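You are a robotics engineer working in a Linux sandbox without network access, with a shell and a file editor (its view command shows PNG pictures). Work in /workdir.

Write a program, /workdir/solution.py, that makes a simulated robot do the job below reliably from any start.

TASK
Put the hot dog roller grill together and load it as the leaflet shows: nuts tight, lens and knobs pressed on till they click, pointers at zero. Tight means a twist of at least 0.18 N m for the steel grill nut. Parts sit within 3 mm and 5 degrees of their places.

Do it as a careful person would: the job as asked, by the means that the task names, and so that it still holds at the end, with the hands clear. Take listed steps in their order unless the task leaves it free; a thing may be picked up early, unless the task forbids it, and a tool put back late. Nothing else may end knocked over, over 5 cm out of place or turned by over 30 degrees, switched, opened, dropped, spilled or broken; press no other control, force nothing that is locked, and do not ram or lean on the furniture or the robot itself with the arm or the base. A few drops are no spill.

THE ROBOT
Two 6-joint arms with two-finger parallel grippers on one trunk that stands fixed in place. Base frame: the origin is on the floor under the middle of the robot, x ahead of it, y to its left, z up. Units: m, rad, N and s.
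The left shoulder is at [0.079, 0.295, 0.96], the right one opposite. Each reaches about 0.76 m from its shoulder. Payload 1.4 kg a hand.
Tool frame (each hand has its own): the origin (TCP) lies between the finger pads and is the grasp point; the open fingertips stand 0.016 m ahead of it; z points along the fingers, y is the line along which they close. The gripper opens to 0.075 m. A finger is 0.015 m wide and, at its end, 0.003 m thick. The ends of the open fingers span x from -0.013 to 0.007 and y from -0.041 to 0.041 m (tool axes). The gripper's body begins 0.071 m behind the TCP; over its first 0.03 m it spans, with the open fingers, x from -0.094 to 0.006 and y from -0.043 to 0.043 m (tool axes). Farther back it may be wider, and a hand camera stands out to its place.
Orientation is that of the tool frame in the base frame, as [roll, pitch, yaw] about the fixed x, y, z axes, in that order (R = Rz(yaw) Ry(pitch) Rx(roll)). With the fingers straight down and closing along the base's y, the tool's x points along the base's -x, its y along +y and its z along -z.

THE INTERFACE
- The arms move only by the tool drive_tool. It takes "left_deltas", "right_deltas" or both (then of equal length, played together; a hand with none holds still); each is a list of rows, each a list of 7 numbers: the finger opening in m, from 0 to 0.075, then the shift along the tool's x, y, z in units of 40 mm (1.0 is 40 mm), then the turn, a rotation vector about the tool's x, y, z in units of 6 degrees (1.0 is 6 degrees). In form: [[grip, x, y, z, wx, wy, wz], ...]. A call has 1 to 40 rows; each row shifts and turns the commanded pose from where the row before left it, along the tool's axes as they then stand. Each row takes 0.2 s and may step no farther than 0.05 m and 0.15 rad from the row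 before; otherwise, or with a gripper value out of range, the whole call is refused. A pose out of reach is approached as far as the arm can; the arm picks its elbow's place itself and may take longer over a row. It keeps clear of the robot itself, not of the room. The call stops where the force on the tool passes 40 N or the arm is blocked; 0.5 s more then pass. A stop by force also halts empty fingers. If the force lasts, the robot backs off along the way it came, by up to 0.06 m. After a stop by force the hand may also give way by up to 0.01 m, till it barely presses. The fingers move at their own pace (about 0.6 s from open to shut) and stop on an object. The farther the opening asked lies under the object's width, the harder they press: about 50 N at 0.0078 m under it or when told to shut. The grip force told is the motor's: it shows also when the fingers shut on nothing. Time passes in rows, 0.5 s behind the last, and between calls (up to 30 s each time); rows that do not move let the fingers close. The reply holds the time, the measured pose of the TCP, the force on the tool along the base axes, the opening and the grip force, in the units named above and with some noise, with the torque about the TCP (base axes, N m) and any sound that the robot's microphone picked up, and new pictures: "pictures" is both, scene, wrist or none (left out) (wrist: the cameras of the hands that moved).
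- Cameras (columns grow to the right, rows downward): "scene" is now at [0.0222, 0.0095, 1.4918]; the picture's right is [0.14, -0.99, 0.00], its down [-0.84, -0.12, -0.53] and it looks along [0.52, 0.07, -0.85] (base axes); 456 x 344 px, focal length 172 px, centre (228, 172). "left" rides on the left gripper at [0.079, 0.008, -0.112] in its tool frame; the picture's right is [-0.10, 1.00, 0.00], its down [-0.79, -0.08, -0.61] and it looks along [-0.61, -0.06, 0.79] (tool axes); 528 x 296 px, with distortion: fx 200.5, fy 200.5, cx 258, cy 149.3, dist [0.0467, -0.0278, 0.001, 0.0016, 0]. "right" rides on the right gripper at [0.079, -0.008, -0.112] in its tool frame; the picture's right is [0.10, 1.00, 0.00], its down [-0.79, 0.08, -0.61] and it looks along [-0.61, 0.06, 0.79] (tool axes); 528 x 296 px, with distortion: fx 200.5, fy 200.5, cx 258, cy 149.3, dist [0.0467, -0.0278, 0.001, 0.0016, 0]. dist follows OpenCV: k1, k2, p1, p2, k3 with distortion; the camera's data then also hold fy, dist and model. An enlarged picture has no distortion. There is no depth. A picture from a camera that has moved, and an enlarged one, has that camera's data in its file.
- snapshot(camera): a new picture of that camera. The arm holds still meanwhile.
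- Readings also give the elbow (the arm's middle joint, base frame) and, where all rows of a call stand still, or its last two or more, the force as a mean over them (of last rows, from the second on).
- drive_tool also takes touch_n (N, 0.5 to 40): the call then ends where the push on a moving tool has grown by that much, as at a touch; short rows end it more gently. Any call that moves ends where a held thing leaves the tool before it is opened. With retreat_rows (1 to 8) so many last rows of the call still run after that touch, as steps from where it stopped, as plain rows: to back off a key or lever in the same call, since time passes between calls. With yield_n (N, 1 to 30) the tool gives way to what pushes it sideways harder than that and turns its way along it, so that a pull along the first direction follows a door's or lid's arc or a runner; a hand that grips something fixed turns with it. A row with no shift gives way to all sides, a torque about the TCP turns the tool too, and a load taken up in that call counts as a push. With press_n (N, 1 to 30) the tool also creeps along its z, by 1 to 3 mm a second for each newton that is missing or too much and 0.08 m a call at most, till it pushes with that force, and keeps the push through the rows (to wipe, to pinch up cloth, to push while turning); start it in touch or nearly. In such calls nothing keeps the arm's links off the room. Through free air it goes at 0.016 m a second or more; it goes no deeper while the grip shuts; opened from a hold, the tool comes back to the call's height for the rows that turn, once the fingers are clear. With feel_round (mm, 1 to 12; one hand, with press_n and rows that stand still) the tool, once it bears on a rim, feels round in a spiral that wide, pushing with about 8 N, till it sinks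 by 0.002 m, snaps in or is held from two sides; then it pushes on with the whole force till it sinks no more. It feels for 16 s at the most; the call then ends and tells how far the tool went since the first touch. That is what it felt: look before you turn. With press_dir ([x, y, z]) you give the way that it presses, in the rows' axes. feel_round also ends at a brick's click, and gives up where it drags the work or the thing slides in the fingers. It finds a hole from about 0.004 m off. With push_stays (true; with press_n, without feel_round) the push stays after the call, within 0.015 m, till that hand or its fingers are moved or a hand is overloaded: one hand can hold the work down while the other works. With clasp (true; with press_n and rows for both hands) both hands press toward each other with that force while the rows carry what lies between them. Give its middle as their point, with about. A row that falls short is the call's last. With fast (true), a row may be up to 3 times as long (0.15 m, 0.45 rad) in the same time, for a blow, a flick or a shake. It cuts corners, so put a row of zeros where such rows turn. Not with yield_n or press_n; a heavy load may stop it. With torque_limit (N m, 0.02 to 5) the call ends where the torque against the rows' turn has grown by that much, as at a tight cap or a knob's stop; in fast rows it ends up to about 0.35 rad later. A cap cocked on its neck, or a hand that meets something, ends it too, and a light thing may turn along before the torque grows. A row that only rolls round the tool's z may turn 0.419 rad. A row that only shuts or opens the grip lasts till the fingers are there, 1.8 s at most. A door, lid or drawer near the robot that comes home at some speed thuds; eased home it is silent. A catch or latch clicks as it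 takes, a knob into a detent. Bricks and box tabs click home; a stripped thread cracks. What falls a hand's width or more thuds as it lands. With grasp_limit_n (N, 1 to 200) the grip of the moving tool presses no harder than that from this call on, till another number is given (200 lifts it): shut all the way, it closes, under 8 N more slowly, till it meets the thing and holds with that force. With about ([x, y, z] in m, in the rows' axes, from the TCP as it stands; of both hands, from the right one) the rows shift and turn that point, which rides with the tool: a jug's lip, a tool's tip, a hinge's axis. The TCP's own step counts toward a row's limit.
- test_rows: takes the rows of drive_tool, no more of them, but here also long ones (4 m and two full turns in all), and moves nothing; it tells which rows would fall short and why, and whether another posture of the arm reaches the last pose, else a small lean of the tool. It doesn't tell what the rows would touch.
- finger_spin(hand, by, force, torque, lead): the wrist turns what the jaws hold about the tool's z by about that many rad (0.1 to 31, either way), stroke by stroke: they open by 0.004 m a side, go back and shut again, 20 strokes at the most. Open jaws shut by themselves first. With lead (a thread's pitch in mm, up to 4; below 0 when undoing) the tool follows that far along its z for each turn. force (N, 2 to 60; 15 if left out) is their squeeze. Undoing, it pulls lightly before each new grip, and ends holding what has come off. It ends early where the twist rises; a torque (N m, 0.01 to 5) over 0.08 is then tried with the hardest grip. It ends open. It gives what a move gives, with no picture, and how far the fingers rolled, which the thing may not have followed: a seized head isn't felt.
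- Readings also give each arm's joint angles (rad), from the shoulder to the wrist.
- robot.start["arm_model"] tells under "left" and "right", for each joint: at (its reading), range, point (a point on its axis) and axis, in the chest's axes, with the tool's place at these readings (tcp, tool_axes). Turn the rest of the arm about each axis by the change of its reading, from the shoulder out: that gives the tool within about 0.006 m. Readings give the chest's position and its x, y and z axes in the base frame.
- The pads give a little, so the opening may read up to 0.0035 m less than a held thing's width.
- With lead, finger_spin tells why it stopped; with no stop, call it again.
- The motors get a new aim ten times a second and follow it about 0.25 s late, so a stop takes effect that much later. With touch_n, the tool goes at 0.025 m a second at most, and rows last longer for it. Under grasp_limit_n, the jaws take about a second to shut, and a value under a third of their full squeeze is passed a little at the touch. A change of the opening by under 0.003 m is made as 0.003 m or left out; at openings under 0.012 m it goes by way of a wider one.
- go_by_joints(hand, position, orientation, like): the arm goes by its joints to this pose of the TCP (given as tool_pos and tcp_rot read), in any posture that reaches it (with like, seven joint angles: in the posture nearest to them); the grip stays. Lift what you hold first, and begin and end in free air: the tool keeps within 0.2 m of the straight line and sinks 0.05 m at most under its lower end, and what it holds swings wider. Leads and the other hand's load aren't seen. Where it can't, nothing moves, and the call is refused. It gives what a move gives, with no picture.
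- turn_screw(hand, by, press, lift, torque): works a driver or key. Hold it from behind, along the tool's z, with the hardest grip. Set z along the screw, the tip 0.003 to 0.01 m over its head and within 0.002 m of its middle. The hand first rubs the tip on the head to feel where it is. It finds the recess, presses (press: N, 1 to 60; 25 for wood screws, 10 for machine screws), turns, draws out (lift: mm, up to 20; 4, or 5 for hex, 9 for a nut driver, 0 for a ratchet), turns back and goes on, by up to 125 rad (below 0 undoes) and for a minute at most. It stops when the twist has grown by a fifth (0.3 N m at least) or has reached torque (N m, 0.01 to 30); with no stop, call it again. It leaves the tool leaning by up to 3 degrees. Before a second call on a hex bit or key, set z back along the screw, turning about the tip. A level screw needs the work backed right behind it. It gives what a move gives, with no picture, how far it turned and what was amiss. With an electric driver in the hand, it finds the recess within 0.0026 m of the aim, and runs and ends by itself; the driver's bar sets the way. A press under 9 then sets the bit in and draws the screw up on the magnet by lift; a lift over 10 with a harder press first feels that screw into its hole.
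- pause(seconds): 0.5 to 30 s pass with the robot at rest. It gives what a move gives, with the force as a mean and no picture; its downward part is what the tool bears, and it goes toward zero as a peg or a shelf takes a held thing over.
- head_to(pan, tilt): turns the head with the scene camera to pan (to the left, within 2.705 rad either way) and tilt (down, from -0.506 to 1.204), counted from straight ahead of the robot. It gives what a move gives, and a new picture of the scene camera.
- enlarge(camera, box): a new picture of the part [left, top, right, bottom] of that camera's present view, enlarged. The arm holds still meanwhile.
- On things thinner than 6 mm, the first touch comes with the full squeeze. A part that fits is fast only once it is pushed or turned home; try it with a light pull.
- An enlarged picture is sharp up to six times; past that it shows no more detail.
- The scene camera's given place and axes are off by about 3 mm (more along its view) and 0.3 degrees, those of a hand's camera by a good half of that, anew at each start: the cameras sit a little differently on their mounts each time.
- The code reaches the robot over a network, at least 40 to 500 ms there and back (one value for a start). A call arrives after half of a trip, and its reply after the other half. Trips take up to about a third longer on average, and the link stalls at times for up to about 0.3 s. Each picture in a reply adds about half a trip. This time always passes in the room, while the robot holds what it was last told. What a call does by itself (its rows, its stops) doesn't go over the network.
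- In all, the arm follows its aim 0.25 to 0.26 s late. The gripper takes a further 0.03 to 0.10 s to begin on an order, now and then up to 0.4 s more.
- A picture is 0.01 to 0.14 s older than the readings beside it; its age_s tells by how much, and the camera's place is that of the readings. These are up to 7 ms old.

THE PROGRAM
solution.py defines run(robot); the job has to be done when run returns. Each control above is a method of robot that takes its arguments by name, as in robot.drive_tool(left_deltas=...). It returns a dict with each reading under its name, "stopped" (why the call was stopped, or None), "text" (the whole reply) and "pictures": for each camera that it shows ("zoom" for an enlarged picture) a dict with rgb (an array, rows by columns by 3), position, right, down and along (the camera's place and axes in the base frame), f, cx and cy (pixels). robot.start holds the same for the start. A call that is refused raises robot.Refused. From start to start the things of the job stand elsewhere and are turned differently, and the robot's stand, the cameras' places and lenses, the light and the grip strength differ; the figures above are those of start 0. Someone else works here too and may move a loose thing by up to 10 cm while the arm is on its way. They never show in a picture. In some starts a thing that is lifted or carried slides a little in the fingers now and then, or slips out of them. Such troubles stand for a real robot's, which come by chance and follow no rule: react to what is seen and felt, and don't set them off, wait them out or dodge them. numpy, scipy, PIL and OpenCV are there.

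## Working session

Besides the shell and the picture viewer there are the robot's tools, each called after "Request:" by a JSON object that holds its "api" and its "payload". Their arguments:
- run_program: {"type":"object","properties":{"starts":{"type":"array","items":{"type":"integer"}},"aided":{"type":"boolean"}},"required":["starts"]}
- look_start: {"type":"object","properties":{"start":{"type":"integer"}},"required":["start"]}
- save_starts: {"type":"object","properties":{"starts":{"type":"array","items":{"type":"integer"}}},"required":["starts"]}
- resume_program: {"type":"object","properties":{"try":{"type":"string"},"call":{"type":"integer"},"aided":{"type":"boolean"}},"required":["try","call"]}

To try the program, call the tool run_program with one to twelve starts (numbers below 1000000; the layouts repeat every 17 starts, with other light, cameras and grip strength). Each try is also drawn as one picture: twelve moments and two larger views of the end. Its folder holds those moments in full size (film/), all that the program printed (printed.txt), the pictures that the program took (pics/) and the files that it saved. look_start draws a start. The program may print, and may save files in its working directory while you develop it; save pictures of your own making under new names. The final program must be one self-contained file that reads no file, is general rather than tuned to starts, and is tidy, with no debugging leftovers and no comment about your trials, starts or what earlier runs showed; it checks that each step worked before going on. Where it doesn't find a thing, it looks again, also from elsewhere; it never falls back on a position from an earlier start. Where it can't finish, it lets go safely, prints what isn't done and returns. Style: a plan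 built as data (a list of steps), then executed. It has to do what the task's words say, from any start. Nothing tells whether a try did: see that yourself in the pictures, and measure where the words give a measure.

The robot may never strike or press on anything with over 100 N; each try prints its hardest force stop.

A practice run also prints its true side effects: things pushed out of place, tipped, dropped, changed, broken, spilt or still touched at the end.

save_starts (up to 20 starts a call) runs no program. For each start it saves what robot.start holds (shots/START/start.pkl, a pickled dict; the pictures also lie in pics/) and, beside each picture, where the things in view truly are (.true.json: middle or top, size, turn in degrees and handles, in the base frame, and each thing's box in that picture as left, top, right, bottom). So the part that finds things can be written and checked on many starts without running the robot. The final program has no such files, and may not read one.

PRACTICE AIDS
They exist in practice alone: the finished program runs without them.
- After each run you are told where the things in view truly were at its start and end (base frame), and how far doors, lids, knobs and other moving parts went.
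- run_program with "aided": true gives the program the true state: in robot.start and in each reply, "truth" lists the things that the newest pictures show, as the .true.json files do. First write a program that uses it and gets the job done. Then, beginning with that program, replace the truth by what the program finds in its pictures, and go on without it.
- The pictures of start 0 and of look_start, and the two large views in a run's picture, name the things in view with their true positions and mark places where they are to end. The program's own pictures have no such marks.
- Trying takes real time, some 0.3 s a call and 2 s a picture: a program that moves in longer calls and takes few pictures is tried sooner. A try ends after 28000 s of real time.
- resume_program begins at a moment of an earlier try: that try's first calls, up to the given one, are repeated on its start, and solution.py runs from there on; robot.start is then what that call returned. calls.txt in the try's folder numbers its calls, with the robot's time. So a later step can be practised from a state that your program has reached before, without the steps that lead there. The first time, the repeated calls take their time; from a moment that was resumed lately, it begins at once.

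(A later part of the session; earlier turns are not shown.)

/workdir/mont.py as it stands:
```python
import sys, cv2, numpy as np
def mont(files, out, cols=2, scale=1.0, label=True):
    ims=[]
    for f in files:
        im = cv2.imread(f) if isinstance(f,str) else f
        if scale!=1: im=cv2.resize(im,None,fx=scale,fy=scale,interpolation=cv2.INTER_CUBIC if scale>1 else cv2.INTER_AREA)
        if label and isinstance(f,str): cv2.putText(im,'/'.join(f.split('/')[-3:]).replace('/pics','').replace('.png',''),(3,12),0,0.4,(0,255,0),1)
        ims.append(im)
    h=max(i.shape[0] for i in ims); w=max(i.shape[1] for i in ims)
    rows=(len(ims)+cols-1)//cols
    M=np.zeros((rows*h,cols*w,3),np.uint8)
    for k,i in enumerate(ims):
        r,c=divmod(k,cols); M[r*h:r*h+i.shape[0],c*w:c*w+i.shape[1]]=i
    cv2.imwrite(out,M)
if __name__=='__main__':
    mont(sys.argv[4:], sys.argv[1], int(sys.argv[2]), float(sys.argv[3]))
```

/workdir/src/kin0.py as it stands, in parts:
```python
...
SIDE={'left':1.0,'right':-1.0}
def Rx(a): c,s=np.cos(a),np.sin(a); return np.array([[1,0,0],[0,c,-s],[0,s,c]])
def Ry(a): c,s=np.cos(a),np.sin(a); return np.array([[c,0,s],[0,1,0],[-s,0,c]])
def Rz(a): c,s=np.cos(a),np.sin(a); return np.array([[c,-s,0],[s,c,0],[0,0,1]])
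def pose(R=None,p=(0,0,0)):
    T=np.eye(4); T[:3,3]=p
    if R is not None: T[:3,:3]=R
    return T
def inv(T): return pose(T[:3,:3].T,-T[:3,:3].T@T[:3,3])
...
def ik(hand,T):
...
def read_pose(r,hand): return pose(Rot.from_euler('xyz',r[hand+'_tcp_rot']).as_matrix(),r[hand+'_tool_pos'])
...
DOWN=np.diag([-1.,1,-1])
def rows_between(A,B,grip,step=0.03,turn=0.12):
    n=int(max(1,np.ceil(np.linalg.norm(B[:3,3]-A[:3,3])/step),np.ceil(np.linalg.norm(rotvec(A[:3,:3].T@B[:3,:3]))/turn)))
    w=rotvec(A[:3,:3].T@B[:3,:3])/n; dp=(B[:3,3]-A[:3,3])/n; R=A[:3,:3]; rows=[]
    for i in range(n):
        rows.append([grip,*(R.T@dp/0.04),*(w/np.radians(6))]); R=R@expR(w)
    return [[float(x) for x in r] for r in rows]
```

```bash
cd /workdir; cat $(ls -d runs/* | tail -1)/printed.txt
```

```text
zero t 0.8 err mm [0.  0.1 0. ] deg [0. 0. 0.] dq [-0.09  0.04 -0.13 -0.   -0.04 -0.05] fk [0.6 0.1 0.3] F [0.5, 0.5, 0.5] None rt 0.7
zero t 1.7 err mm [0.  0.1 0. ] deg [0. 0. 0.] dq [-0.09  0.04 -0.13 -0.   -0.04 -0.05] fk [0.6 0.1 0.3] F [0.5, -0.6, -0.2] None rt 1.4
zero t 2.6 err mm [0.  0.1 0. ] deg [0. 0. 0.] dq [-0.09  0.04 -0.13 -0.   -0.04 -0.05] fk [0.6 0.1 0.3] F [-0.5, -0.3, 0.4] None rt 2.1
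t: 2.6
left_tool_pos: [0.3275, 0.2215, 1.0039]
left_tcp_rot: [3.138, 0.002, 3.141]
left_contact_force: [-0.5, -0.3, 0.4]
left_mean force: [0.02, 0.13, 0.31]
left_moment: [0.0, 0.03, 0.02]
left_gripper_width: 0.075
left_gripper_force: 0.0
left_joint angles: [0.248, 0.19, 0.0, 1.52, 1.429, 1.574, 0.248]
left_elbow: [0.1278, 0.2829, 1.2192]
right_tool_pos: [0.2777, -0.4374, 0.9811]
right_tcp_rot: [-3.129, -0.003, 3.141]
right_contact_force: [-0.6, 0.1, 0.2]
right_mean force: [-0.16, -0.4, -0.09]
right_moment: [-0.03, 0.01, 0.0]
right_gripper_width: 0.075
right_gripper_force: 0.0
right_joint angles: [-0.476, 0.086, 0.0, 1.731, 1.321, 1.583, -0.476]
right_elbow: [0.0982, -0.3201, 1.2229]
left joints allow a turn about the tool's z of: [2.443, -1.745]
chest position: [-0.0, 0.0002, 0.9598]
chest axes: [[1.0, 0.0, 0.0], [0.0, 1.0, 0.0], [0.0, 0.0, 1.0]]
head pan, tilt: [0.138, 1.012]
A t 4.7 err mm [0.7 1.5 1.4] deg [-0.09  0.11 -0.12] dq [-0.22  0.25 -0.79  0.52 -0.27 -0.34] fk [ 0.3 -0.6  0.2] F [-2.6, 0.9, -1.1] None rt 3.7
zero t 5.7 err mm [0.7 1.5 1.5] deg [-0.2   0.11 -0.15] dq [-0.22  0.25 -0.79  0.52 -0.27 -0.34] fk [ 0.3 -0.6  0.1] F [-1.5, 0.5, -0.1] None rt 4.3
zero t 6.5 err mm [0.7 1.5 1.6] deg [-0.2   0.11 -0.15] dq [-0.22  0.25 -0.79  0.52 -0.27 -0.34] fk [ 0.3 -0.6  0. ] F [-1.4, 1.1, -0.7] None rt 5.4
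pause t 9.3 err mm [0.8 1.4 1.6] deg [-0.2   0.11 -0.15] dq [-0.22  0.25 -0.79  0.52 -0.27 -0.34] fk [ 0.2 -0.5  0. ] F [-1.5, 0.7, -1.2] None rt 7.3
step 0 1 t 10.2 err mm [-0.2  1.4  1.6] deg [-0.2   0.11 -0.15] dq [-0.18 -0.04 -0.31  0.34 -0.26 -0.3 ] fk [ 0.2 -0.5  0. ] F [-0.5, 0.5, -0.3] None rt 8.1
step 0 1 t 11.1 err mm [0.5 0.7 1.8] deg [-0.2  -0.11 -0.15] dq [-0.25  0.07 -0.62  0.32 -0.25 -0.26] fk [0.8 0.4 0.5] F [-1.7, 0.5, 0.3] None rt 8.8
step 0 1 t 12.0 err mm [1.  1.5 1.8] deg [-0.2  -0.11 -0.09] dq [-0.32  0.18 -0.7   0.35 -0.24 -0.33] fk [0.6 0.3 0. ] F [0.0, 0.2, -0.6] None rt 10.0
step 0 1 t 12.9 err mm [0.7 0.4 2.3] deg [-0.2  -0.11 -0.15] dq [-0.17  0.05 -0.6   0.32 -0.23 -0.3 ] fk [0.3 0.2 0.1] F [-1.2, -0.3, -0.8] None rt 10.6
step 0 1 t 13.8 err mm [0.4 0.4 2.9] deg [-0.2  -0.11 -0.09] dq [-0.13  0.09 -0.61  0.35 -0.22 -0.26] fk [ 0.4 -0.  -0.8] F [-1.5, 0.3, 0.0] None rt 11.2
step 0 1 t 14.7 err mm [ 0.2 -0.2  2.3] deg [-0.2  -0.11 -0.15] dq [-0.09 -0.04 -0.5   0.26 -0.2  -0.1 ] fk [0.5 0.2 0.3] F [-1.2, 0.4, -0.4] None rt 11.8
step 0 -1 t 15.6 err mm [ 1.2 -0.2  2.3] deg [-0.2  -0.11 -0.15] dq [-0.13  0.27 -1.01  0.47 -0.22 -0.26] fk [0.5 0.3 0.3] F [-0.9, -0.1, -0.7] None rt 12.5
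step 0 -1 t 16.5 err mm [ 0.5  0.4 -1.7] deg [-0.09  0.4  -0.12] dq [-0.17  0.57 -0.72  0.32 -0.23 -0.18] fk [0.8 0.  0.6] F [0.8, -0.2, 0.3] None rt 13.0
step 0 -1 t 17.4 err mm [ 0.7  0.5 -1.8] deg [ 0.03  0.52 -0.2 ] dq [-0.09  0.75 -0.93  0.52 -0.24 -0.22] fk [ 0.4 -0.6  0.2] F [0.8, -0.7, -0.1] None rt 14.1
step 0 -1 t 18.3 err mm [ 0.1  0.3 -2.2] deg [ 0.03  0.57 -0.2 ] dq [-0.14  0.64 -0.68  0.54 -0.25 -0.26] fk [0.1 0.2 0.2] F [2.6, -1.4, 0.8] None rt 14.7
step 0 -1 t 19.2 err mm [ 0.   0.9 -1.8] deg [ 0.03  0.57 -0.2 ] dq [-0.18  0.65 -0.71  0.62 -0.26 -0.3 ] fk [ 0.1 -0.  -0.1] F [0.8, -1.1, 0.4] None rt 15.2
step 0 -1 t 20.1 err mm [-0.4  1.1 -2.1] deg [ 0.03  0.57 -0.2 ] dq [-0.22  0.42 -0.39  0.41 -0.27 -0.34] fk [0.4 0.2 0.5] F [2.4, -0.1, 1.1] None rt 15.9
step 1 1 t 21.1 err mm [-0.7  1.7 -2.5] deg [-0.03  0.69 -0.04] dq [-0.21  0.53 -0.45  0.49 -0.24 -0.22] fk [ 0.6 -0.4  0.3] F [-1.2, 1.2, -1.0] None rt 16.5
step 1 1 t 22.0 err mm [-0.8  0.2 -1.8] deg [ 0.02  0.57 -0.08] dq [-0.09  0.57 -0.62  0.57 -0.21 -0.11] fk [0.7 0.1 0.1] F [1.0, -0.2, 1.2] None rt 17.1
step 1 1 t 22.9 err mm [-1.3 -0.4 -2.3] deg [ 0.02  0.57 -0.08] dq [ 0.02  0.33 -0.16  0.36 -0.17  0.  ] fk [0.1 0.1 0.3] F [1.0, 0.2, 0.6] None rt 18.0
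step 1 1 t 23.8 err mm [-0.9 -0.5 -2.4] deg [ 0.02  0.57 -0.08] dq [ 0.03  0.44 -0.33  0.44 -0.2   0.  ] fk [-0.  -0.   0.4] F [1.6, -0.2, -0.6] None rt 18.5
step 1 1 t 24.7 err mm [-1.  -0.9 -1.7] deg [ 0.02  0.46 -0.08] dq [ 0.09  0.48 -0.44  0.41 -0.11  0.06] fk [ 0.5 -0.1 -0. ] F [0.3, 0.4, 0.7] None rt 19.0
step 1 1 t 25.6 err mm [-1.  -1.  -2.1] deg [ 0.02  0.46 -0.08] dq [ 0.09  0.58 -0.38  0.37 -0.07  0.06] fk [ 0.5  0.1 -0.7] F [0.3, -0.8, -1.0] None rt 19.5
step 1 -1 t 26.6 err mm [-1.1 -0.3 -2.4] deg [ 0.09  0.46 -0.18] dq [ 0.09  0.48 -0.21  0.29 -0.11 -0.05] fk [ 0.3 -0.5 -0.4] F [-0.9, 0.3, -0.7] None rt 20.1
step 1 -1 t 27.5 err mm [-1.1 -0.3 -2.4] deg [ 0.09  0.46 -0.18] dq [ 0.03  0.38 -0.05  0.21 -0.14 -0.17] fk [ 0.1  0.1 -0.4] F [0.7, -0.3, -0.2] None rt 20.6
step 1 -1 t 28.4 err mm [-0.8  0.3 -1.5] deg [ 0.03  0.4  -0.2 ] dq [-0.09  0.28 -0.11  0.13 -0.17 -0.17] fk [ 0.7  0.1 -0.2] F [-0.5, 1.2, -0.6] None rt 21.6
step 1 -1 t 29.3 err mm [-0.1  0.8 -0.5] deg [-0.09  0.17 -0.12] dq [-0.21  0.17 -0.22  0.17 -0.21 -0.22] fk [0.5 0.4 0.1] F [-2.3, -0.1, -0.8] None rt 22.1
step 1 -1 t 30.2 err mm [-0.2  0.9 -0.3] deg [-0.09  0.17 -0.12] dq [-0.21  0.07 -0.05  0.09 -0.24 -0.34] fk [ 0.3  0.4 -0.1] F [0.5, 0.4, -0.6] None rt 22.7
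step 1 -1 t 31.1 err mm [-0.4  0.3  1. ] deg [-0.2   0.11 -0.15] dq [-0.1  -0.03 -0.16  0.24 -0.27 -0.22] fk [ 0.   0.  -0.1] F [-0.8, 1.5, 0.6] None rt 23.2
step 2 1 t 32.0 err mm [-0.5  0.2  0.9] deg [-0.2   0.   -0.15] dq [-0.1  -0.07 -0.1   0.04 -0.27 -0.22] fk [ 0.7 -0.1  0.1] F [-1.0, 0.2, -0.4] None rt 23.8
step 2 1 t 32.9 err mm [0.5 0.4 1.5] deg [-0.2  -0.11 -0.15] dq [-0.1  -0.05 -0.39  0.19 -0.27 -0.22] fk [ 0.1 -0.4  0.7] F [-1.8, -0.1, -0.7] None rt 24.5
step 2 1 t 33.8 err mm [0.2 0.6 1.8] deg [-0.2   0.   -0.15] dq [-0.1   0.03 -0.49  0.28 -0.27 -0.22] fk [ 0.4 -0.6  0.2] F [-0.6, 0.3, 0.3] None rt 25.7
step 2 1 t 34.7 err mm [0.2 0.5 1.6] deg [-0.2  -0.11 -0.15] dq [-0.1  -0.01 -0.43  0.2  -0.27 -0.22] fk [ 0.5 -0.5  0.5] F [-0.2, 0.4, 0.0] None rt 26.4
step 2 1 t 35.6 err mm [0.3 0.2 1.5] deg [-0.2  -0.11 -0.15] dq [-0.1  -0.05 -0.3   0.17 -0.27 -0.22] fk [ 0.1 -0.1  0.3] F [-0.6, -0.1, 0.3] None rt 27.1
step 2 1 t 36.5 err mm [0.1 0.6 1.7] deg [-0.2  -0.11 -0.15] dq [-0.1  -0.1  -0.29  0.2  -0.27 -0.22] fk [ 0.1 -0.5  0.3] F [-0.9, -0.5, 0.0] None rt 27.6
step 2 -1 t 37.4 err mm [-0.1  0.5  2.4] deg [-0.2  -0.11 -0.15] dq [-0.1  -0.05 -0.53  0.34 -0.27 -0.22] fk [ 0.6 -0.5  0.4] F [0.3, 0.6, 0.1] None rt 28.3
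step 2 -1 t 38.3 err mm [0.2 0.2 3. ] deg [-0.2  -0.11 -0.15] dq [-0.1  -0.01 -0.72  0.48 -0.27 -0.22] fk [ 0.3 -0.2  0.3] F [-0.5, 0.4, 0.2] None rt 28.9
step 2 -1 t 39.2 err mm [-0.6  0.4  1.7] deg [-0.09  0.17 -0.12] dq [-0.1   0.03 -0.49  0.57 -0.27 -0.22] fk [ 0.1 -0.   0.2] F [-0.1, -0.4, 0.0] None rt 29.9
step 2 -1 t 40.1 err mm [0.1 0.4 2.6] deg [-0.2   0.   -0.15] dq [-0.1   0.07 -0.79  0.59 -0.27 -0.22] fk [ 0.3 -0.3  0.4] F [0.2, -0.4, 0.4] None rt 30.4
step 2 -1 t 41.0 err mm [0.  0.6 2.2] deg [-0.2   0.06 -0.15] dq [-0.1   0.22 -0.79  0.56 -0.27 -0.22] fk [ 0.5 -0.6 -0.3] F [0.2, -0.3, -0.5] None rt 31.0
step 2 -1 t 42.0 err mm [-0.1  0.3  1.3] deg [-0.2   0.06 -0.15] dq [-0.1   0.25 -0.68  0.52 -0.27 -0.22] fk [ 0.4 -0.2 -0.2] F [-0.3, -0.1, 0.1] None rt 31.6
Traceback (most recent call last):
  File "solution.py", line 64, in run
    go(pose(DOWN@Ry(-0.5),[0.6,0.15,0.95]),'B')
    ~~^^^^^^^^^^^^^^^^^^^^^^^^^^^^^^^^^^^^^^^^^
  File "solution.py", line 52, in go
    r=robot.drive_tool(left_deltas=rows_between(cmd,T,g),**k); cmd=T.copy(); show(tag,r); return r
                                                                             ~~~~^^^^^^^
  File "solution.py", line 49, in show
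    print(tag,'t',r['t'],'err mm',((T[:3,3]-cmd[:3,3])*1000).round(1),'deg',np.degrees(rotvec(T[:3,:3]@cmd[:3,:3].T)).round(2),'dq',np.degrees(q-ik(h,cmd)).round(2),'fk',((fk(h,q)-T)[:3,3]*1000).round(1),'F',r[h+'_contact_force'],r['stopped'],'rt %.1f'%(time.time()-t0))
                                                                                                                                               ~^~~~~~~~~~
TypeError: unsupported operand type(s) for -: 'float' and 'NoneType'
```

```bash
cd /workdir; df -h . | tail -1; cat > exp/common.py <<'EOF'
np.set_printoptions(precision=4,suppress=True,linewidth=200)
class Rec:
    """dev recorder"""
    def __init__(s,robot):
        s.r=robot; s.start=robot.start; s.Refused=robot.Refused; s.f=open('log.pkl','wb'); s.n=0; s.dump('start',{},robot.start)
    def dump(s,name,k,r):
        d={a:b for a,b in r.items() if a!='pictures'}
        d['pictures']={c:{a:b for a,b in p.items() if a!='rgb'} for c,p in r.get('pictures',{}).items()}
        pickle.dump((s.n,name,k,d),s.f); s.f.flush()
    def __getattr__(s,name):
        def call(**k):
            r=getattr(s.r,name)(**k); s.n+=1; s.dump(name,k,r); return r
        return call
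class H:
    def __init__(s,robot,h):
        s.r=robot; s.h=h; s.cmd=read_pose(robot.start,h); s.g=0.075; s.last=robot.start
    def go(s,T,g=None,step=0.03,**k):
        if g is not None: s.g=g
        if ik(s.h,T) is None: print('no ik',T[:3,3]); return None
        rows=rows_between(s.cmd,T,s.g,step)
        s.last=s.r.drive_tool(**{s.h+'_deltas':rows},**k); s.cmd=T.copy()
        if s.last['stopped']: print('stopped',s.last['stopped'])
        return s.last
    def zoom(s,P,z):
        T=read_pose(s.last,s.h); sg=SIDE[s.h]
        C=T@pose(np.array([[-0.097*sg,-0.787,-0.609],[0.995,-0.077*sg,-0.06*sg],[0,-0.612,0.791]]),[0.079,0.008*sg,-0.112])
        x=(inv(C)@np.r_[P,1])[:3]; u=258+200.5*x[0]/x[2]; v=149.3+200.5*x[1]/x[2]
        w,hh=528/z,296/z; l=np.clip(u-w/2,0,528-w); t=np.clip(v-hh/2,0,296-hh)
        return s.r.enlarge(camera=s.h,box=[int(l),int(t),int(l+w),int(t+hh)])
def tool(p,yaw=0,tilt=0,lean=0): return pose(Rz(np.radians(yaw))@DOWN@Ry(-np.radians(tilt))@Rx(np.radians(lean)),p)
EOF
cat > exp/e2.py <<'EOF'
def run(robot):
    robot=Rec(robot); R=H(robot,'right'); G=np.array([0.42,-0.335,0.80])
    for p,yaw,tilt,tg in [([0.36,-0.335,0.98],0,-10,[(G,2)]),([0.44,-0.335,0.98],0,-20,[(G,2)]),
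        ([0.36,-0.335,0.88],0,0,[([0.345,-0.335,0.785],2),([0.345,-0.285,0.785],6),([0.345,-0.335,0.785],6),([0.375,-0.25,0.80],5)]),
        ([0.33,-0.335,0.85],0,15,[([0.345,-0.335,0.785],2),([0.345,-0.285,0.785],6),([0.375,-0.42,0.80],5)]),
        ([0.46,-0.23,0.92],0,0,[([0.46,-0.225,0.83],2),([0.46,-0.225,0.84],6),([0.41,-0.235,0.83],4)]),
        ([0.45,-0.29,0.90],80,15,[([0.45,-0.235,0.83],2),([0.45,-0.225,0.84],5),([0.40,-0.24,0.83],4),([0.50,-0.24,0.83],4)]),
        ([0.45,-0.38,0.90],-80,15,[([0.45,-0.435,0.83],2),([0.45,-0.445,0.84],5),([0.40,-0.43,0.83],4),([0.50,-0.43,0.83],4)]),
        ([0.45,-0.47,0.92],80,0,[([0.45,-0.435,0.83],2),([0.38,-0.42,0.81],4)]),
        ([0.40,-0.60,0.90],-30,0,[([0.38,-0.59,0.756],2)]),
        ([0.37,-0.68,0.90],-80,10,[([0.378,-0.766,0.78],2)]),
        ([0.33,-0.74,0.92],-20,10,[([0.378,-0.766,0.78],2)]),
        ([0.52,-0.63,0.90],-30,20,[([0.585,-0.667,0.748],2)]),
        ([0.36,-0.335,0.98],0,0,[]),
        ([0.25,-0.27,0.83],0,0,[([0.242,-0.271,0.751],3),([0.242,-0.271,0.751],6)]),
        ([0.25,-0.20,0.82],0,10,[([0.241,-0.194,0.749],3),([0.241,-0.194,0.749],6)]),
        ([0.33,-0.09,0.92],60,0,[([0.34,-0.06,0.76],2)]),
        ([0.26,-0.09,0.86],20,10,[([0.245,-0.09,0.76],3)]),
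        ([0.47,-0.07,0.88],20,15,[([0.515,-0.03,0.746],2)]),
        ]:
        if R.go(tool(p,yaw,tilt),pictures='wrist') is None: continue
        for P,z in tg: R.zoom(P,z)
EOF
cat src/kin0.py exp/common.py exp/e2.py > solution.py
```

```text
/dev/vda        252G  1.4G   80G   2% /
```

Request:
{"api": "run_program", "payload": {"starts": [5], "aided": true}}

```text
start 5: the program ran to its end; ended at 69 s after 43 calls; force stops 0; side effects: none; picture: runs/005_start5/film.png
truly, at the start (base frame, m): roller grill middle [0.42, -0.335, 0.795], turned -90.0 degrees; black drip pan middle [0.585, -0.667, 0.748], turned -57.0 degrees; grill roller middle [0.337, 0.062, 0.76], turned 3.0 degrees; grill roller middle [0.339, 0.012, 0.76], turned 3.0 degrees; grill roller middle [0.342, -0.038, 0.76], turned 3.0 degrees; grill roller middle [0.344, -0.088, 0.76], turned 3.0 degrees; grill roller middle [0.347, -0.14, 0.76], turned 3.0 degrees; axle cover middle [0.515, -0.03, 0.746], turned 3.0 degrees; axle cover middle [0.645, 0.036, 0.746], turned 152.0 degrees; splash guard middle [0.378, -0.766, 0.782], turned 3.0 degrees; smoked wiener middle [0.384, -0.512, 0.756], turned -5.0 degrees; smoked wiener middle [0.379, -0.561, 0.756], turned -5.0 degrees; smoked wiener middle [0.374, -0.614, 0.756], turned -5.0 degrees; smoked wiener middle [0.37, -0.661, 0.756], turned -5.0 degrees; steel grill nut middle [0.241, -0.194, 0.749], turned -99.0 degrees; grill knob middle [0.242, -0.271, 0.751], turned 107.0 degrees
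truly, at the end (base frame, m): roller grill middle [0.42, -0.335, 0.795], turned -90.0 degrees; black drip pan middle [0.585, -0.667, 0.748], turned -57.0 degrees; grill roller middle [0.337, 0.062, 0.76], turned 3.0 degrees; grill roller middle [0.339, 0.012, 0.76], turned 3.0 degrees; grill roller middle [0.342, -0.038, 0.76], turned 3.0 degrees; grill roller middle [0.344, -0.088, 0.76], turned 3.0 degrees; grill roller middle [0.347, -0.14, 0.76], turned 3.0 degrees; axle cover middle [0.515, -0.03, 0.746], turned 3.0 degrees; axle cover middle [0.645, 0.036, 0.746], turned 152.0 degrees; splash guard middle [0.378, -0.766, 0.782], turned 3.0 degrees; smoked wiener middle [0.384, -0.512, 0.756], turned -5.0 degrees; smoked wiener middle [0.379, -0.561, 0.756], turned -5.0 degrees; smoked wiener middle [0.374, -0.614, 0.756], turned -5.0 degrees; smoked wiener middle [0.37, -0.661, 0.756], turned -5.0 degrees; steel grill nut middle [0.241, -0.194, 0.749], turned -99.0 degrees; grill knob middle [0.242, -0.271, 0.751], turned 107.0 degrees
no ik [ 0.36  -0.335  0.98 ]
no ik [ 0.44  -0.335  0.98 ]
no ik [ 0.33 -0.74  0.92]
no ik [ 0.52 -0.63  0.9 ]
```

```bash
cd /workdir; D=$(ls -d runs/* | tail -1); ls $D $D/pics | grep -v json | tr '\n' ' '; tail -3 $D/calls.txt
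```

```text
runs/005_start5: calls.txt film film.png log.pkl pics printed.txt solution.py  runs/005_start5/pics: 000_left.png 000_right.png 000_scene.png 001_right.png 002_zoom.png 003_zoom.png 004_zoom.png 005_zoom.png 007_right.png 008_zoom.png 009_zoom.png 010_zoom.png 011_right.png 013_zoom.png 014_zoom.png 015_zoom.png 016_right.png 018_zoom.png 019_zoom.png 020_zoom.png 021_zoom.png 022_right.png 024_zoom.png 025_zoom.png 026_zoom.png 027_zoom.png 028_right.png 030_zoom.png 031_zoom.png 032_right.png 034_zoom.png 035_right.png 036_zoom.png 037_right.png 039_right.png 040_zoom.png 041_zoom.png 042_right.png 044_zoom.png 045_zoom.png 046_right.png 047_zoom.png 049_right.png 050_zoom.png 051_right.png 053_zoom.png 41 64.8 s enlarge
42 67.7 s drive_tool
43 68.4 s enlarge
```

```bash
cd /workdir; P=runs/005_start5/pics; python3 mont.py v/a.png 3 1.2 $(ls $P/*.png | sed -n 4,21p); python3 mont.py v/b.png 3 1.2 $(ls $P/*.png | sed -n 22,46p)
```

```text
(no output)
```

View /workdir/v/a.png

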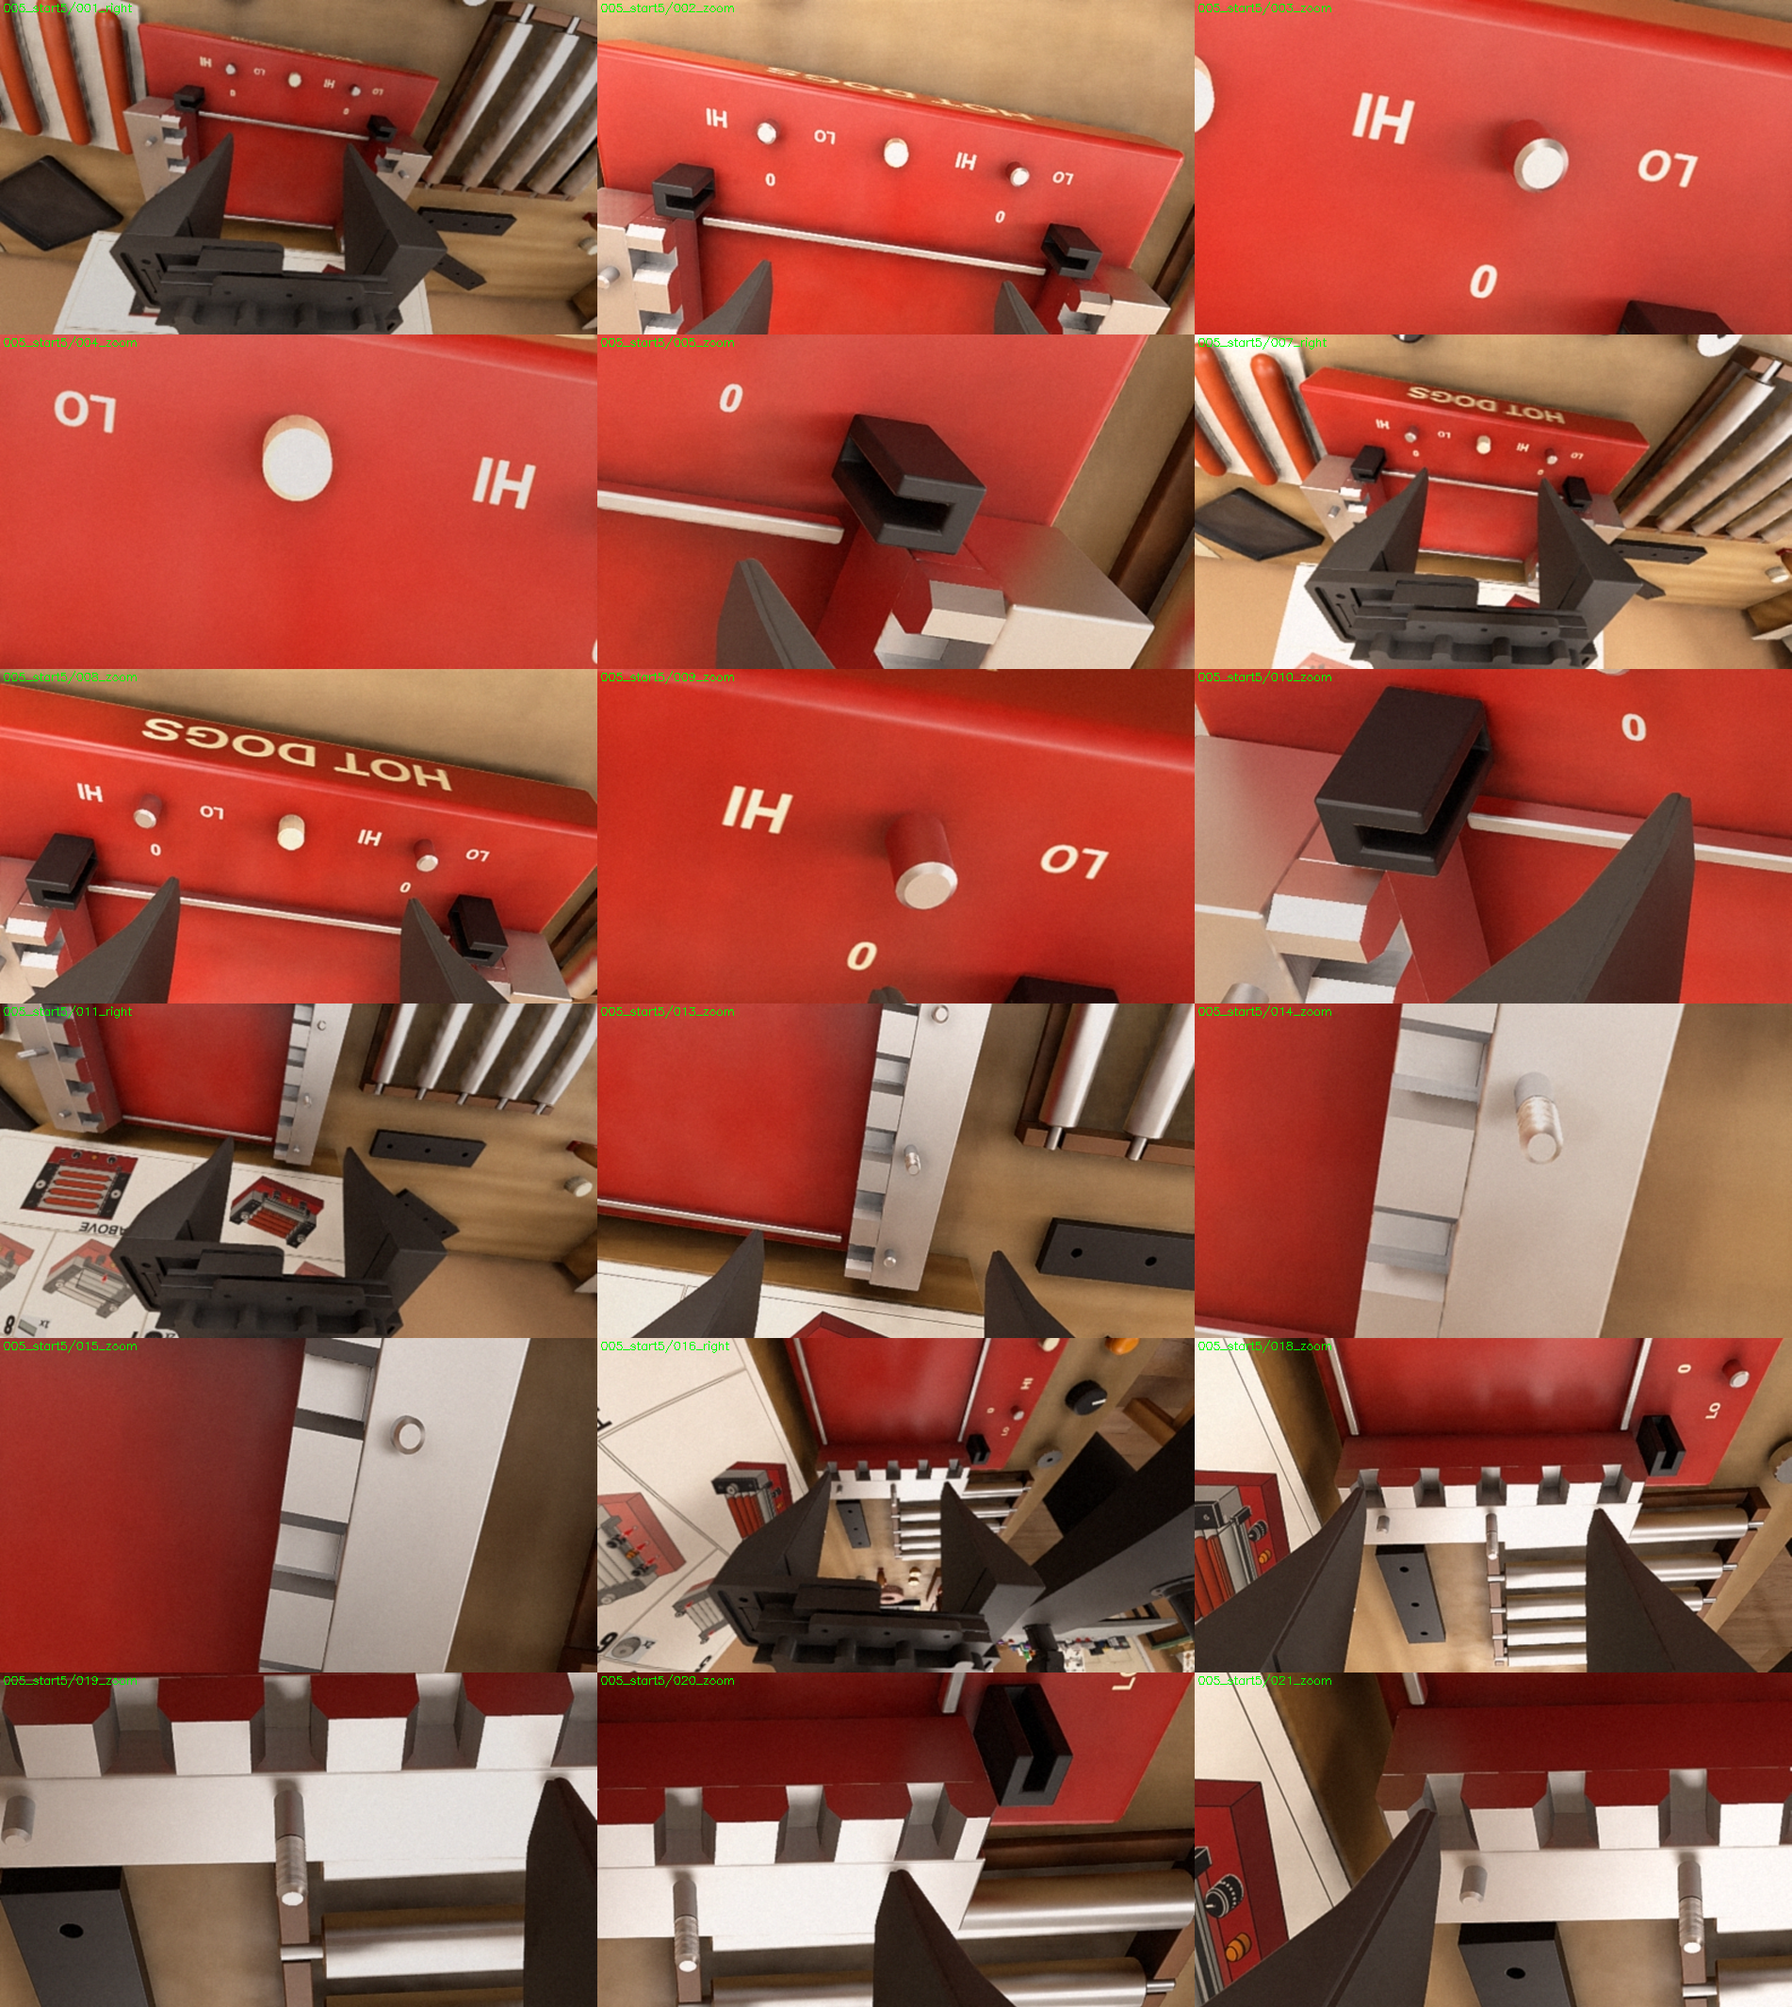

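View /workdir/v/b.png

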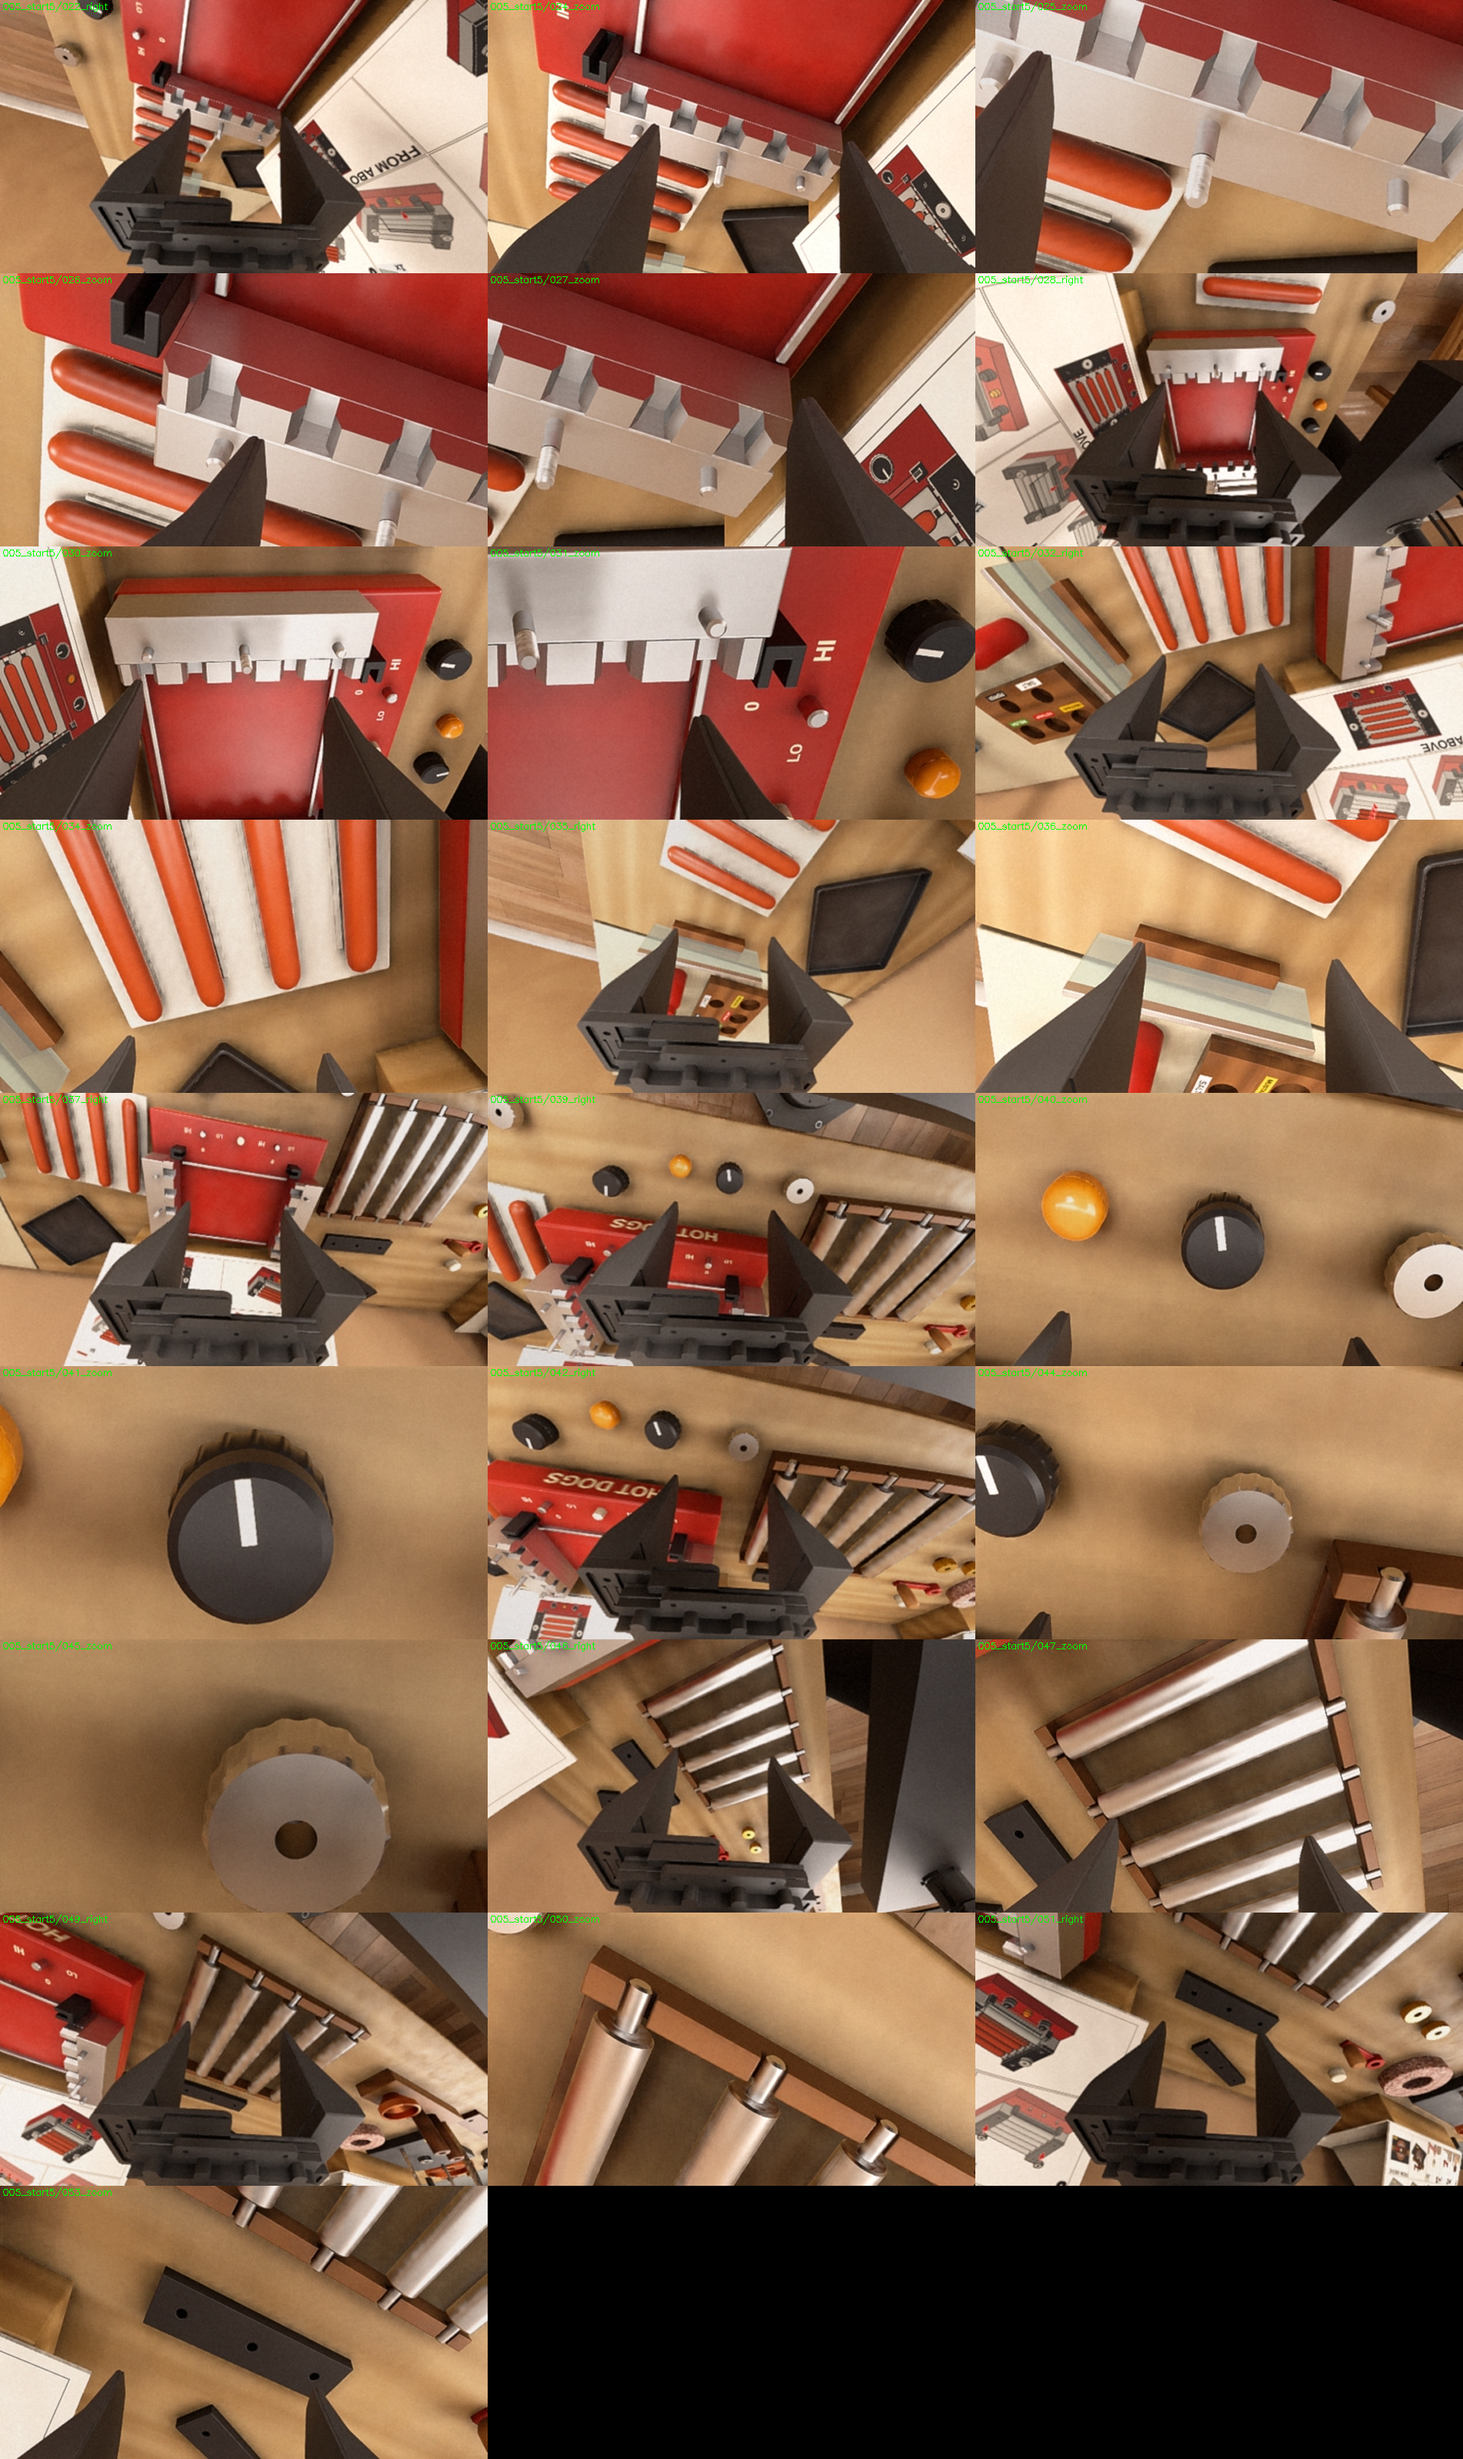

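```bash
cd /workdir; cat > dev.py <<'EOF'
import sys, glob, json, pickle, os, numpy as np, cv2
from mont import mont
np.set_printoptions(precision=4,suppress=True,linewidth=200)
def load_pic(path):
    p=json.load(open(path.replace('.png','.json'))); p['rgb']=cv2.imread(path)[:,:,::-1].copy(); p['file']=path; return p
def rundir(n): return n if isinstance(n,str) and '/' in n else sorted(glob.glob(f'/workdir/runs/{int(n):03d}_*'))[0]
def load_log(d,images=True):
    d=rundir(d); out=[]
    with open(d+'/log.pkl','rb') as f:
        while True:
            try: out.append(pickle.load(f))
            except (EOFError,pickle.UnpicklingError): break
    files={}
    for f in sorted(glob.glob(d+'/pics/*.png'),key=lambda f:int(os.path.basename(f).split('_')[0])): files.setdefault(f.split('_')[-1][:-4],[]).append(f)
    for n,name,k,r in out:
        for c,p in r.get('pictures',{}).items():
            if files.get(c):
                p['file']=files[c].pop(0)
                if images: p['rgb']=cv2.imread(p['file'])[:,:,::-1].copy()
    return out
def ray(p,u,v):
    return np.array(p['position']), np.array(p['right'])*(u-p['cx'])/p['f']+np.array(p['down'])*(v-p['cy'])/p['f']+np.array(p['along'])
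def hit(p,u,v,ax,val):
    o,d=ray(p,u,v); return o+d*(val-o[ax])/d[ax]
EOF
python3 - <<'EOF'
from dev import *
p=load_pic('runs/003_start0/pics/005_zoom.png'); print({k:v for k,v in p.items() if k!='rgb'})
im=cv2.resize(p['rgb'][:,:,::-1],None,fx=4,fy=4,interpolation=cv2.INTER_CUBIC)[150:1350,150:1650]
cv2.imwrite('v/a.png',im)
L=load_log(5); print({k:v for k,v in L[2][3]['pictures']['zoom'].items() if k!='rgb'},L[2][2],L[2][3].keys())
print({k:v for k,v in L[1][3]['pictures']['right'].items() if k!='rgb'})
EOF
```

```text
{'position': [0.0222, 0.0095, 1.4918], 'right': [0.1378, -0.9905, 0.0], 'down': [-0.8404, -0.1169, -0.5292], 'along': [0.5241, 0.0729, -0.8485], 'f': 1034.0, 'cx': 138.0, 'cy': 283.0, 'age_s': 0.11, 'file': 'runs/003_start0/pics/005_zoom.png'}
{'position': array([ 0.2783, -0.3442,  0.994 ]), 'right': array([-0.0976,  0.9952, -0.0018]), 'down': array([0.7893, 0.0785, 0.6089]), 'along': array([ 0.6062,  0.058 , -0.7932]), 'f': 407.0, 'cx': 258.8, 'cy': 294.7, 'age_s': 0.048, 'file': '/workdir/runs/005_start5/pics/002_zoom.png'} {'camera': 'right', 'box': [129, 2, 393, 150]} dict_keys(['stopped', 'text', '2.03 times; it has an f, cx and cy of its own', 'truth', 'pictures'])
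{'position': array([ 0.2784, -0.3441,  0.9938]), 'right': array([-0.0974,  0.9952, -0.0019]), 'down': array([0.7891, 0.0784, 0.6092]), 'along': array([ 0.6065,  0.0578, -0.793 ]), 'f': 200.5, 'cx': 258.0, 'cy': 149.3, 'fy': 200.5, 'dist': array([ 0.0467, -0.0278,  0.001 ,  0.0016,  0.    ]), 'model': 'radial', 'age_s': 0.053, 'file': '/workdir/runs/005_start5/pics/001_right.png'}
```

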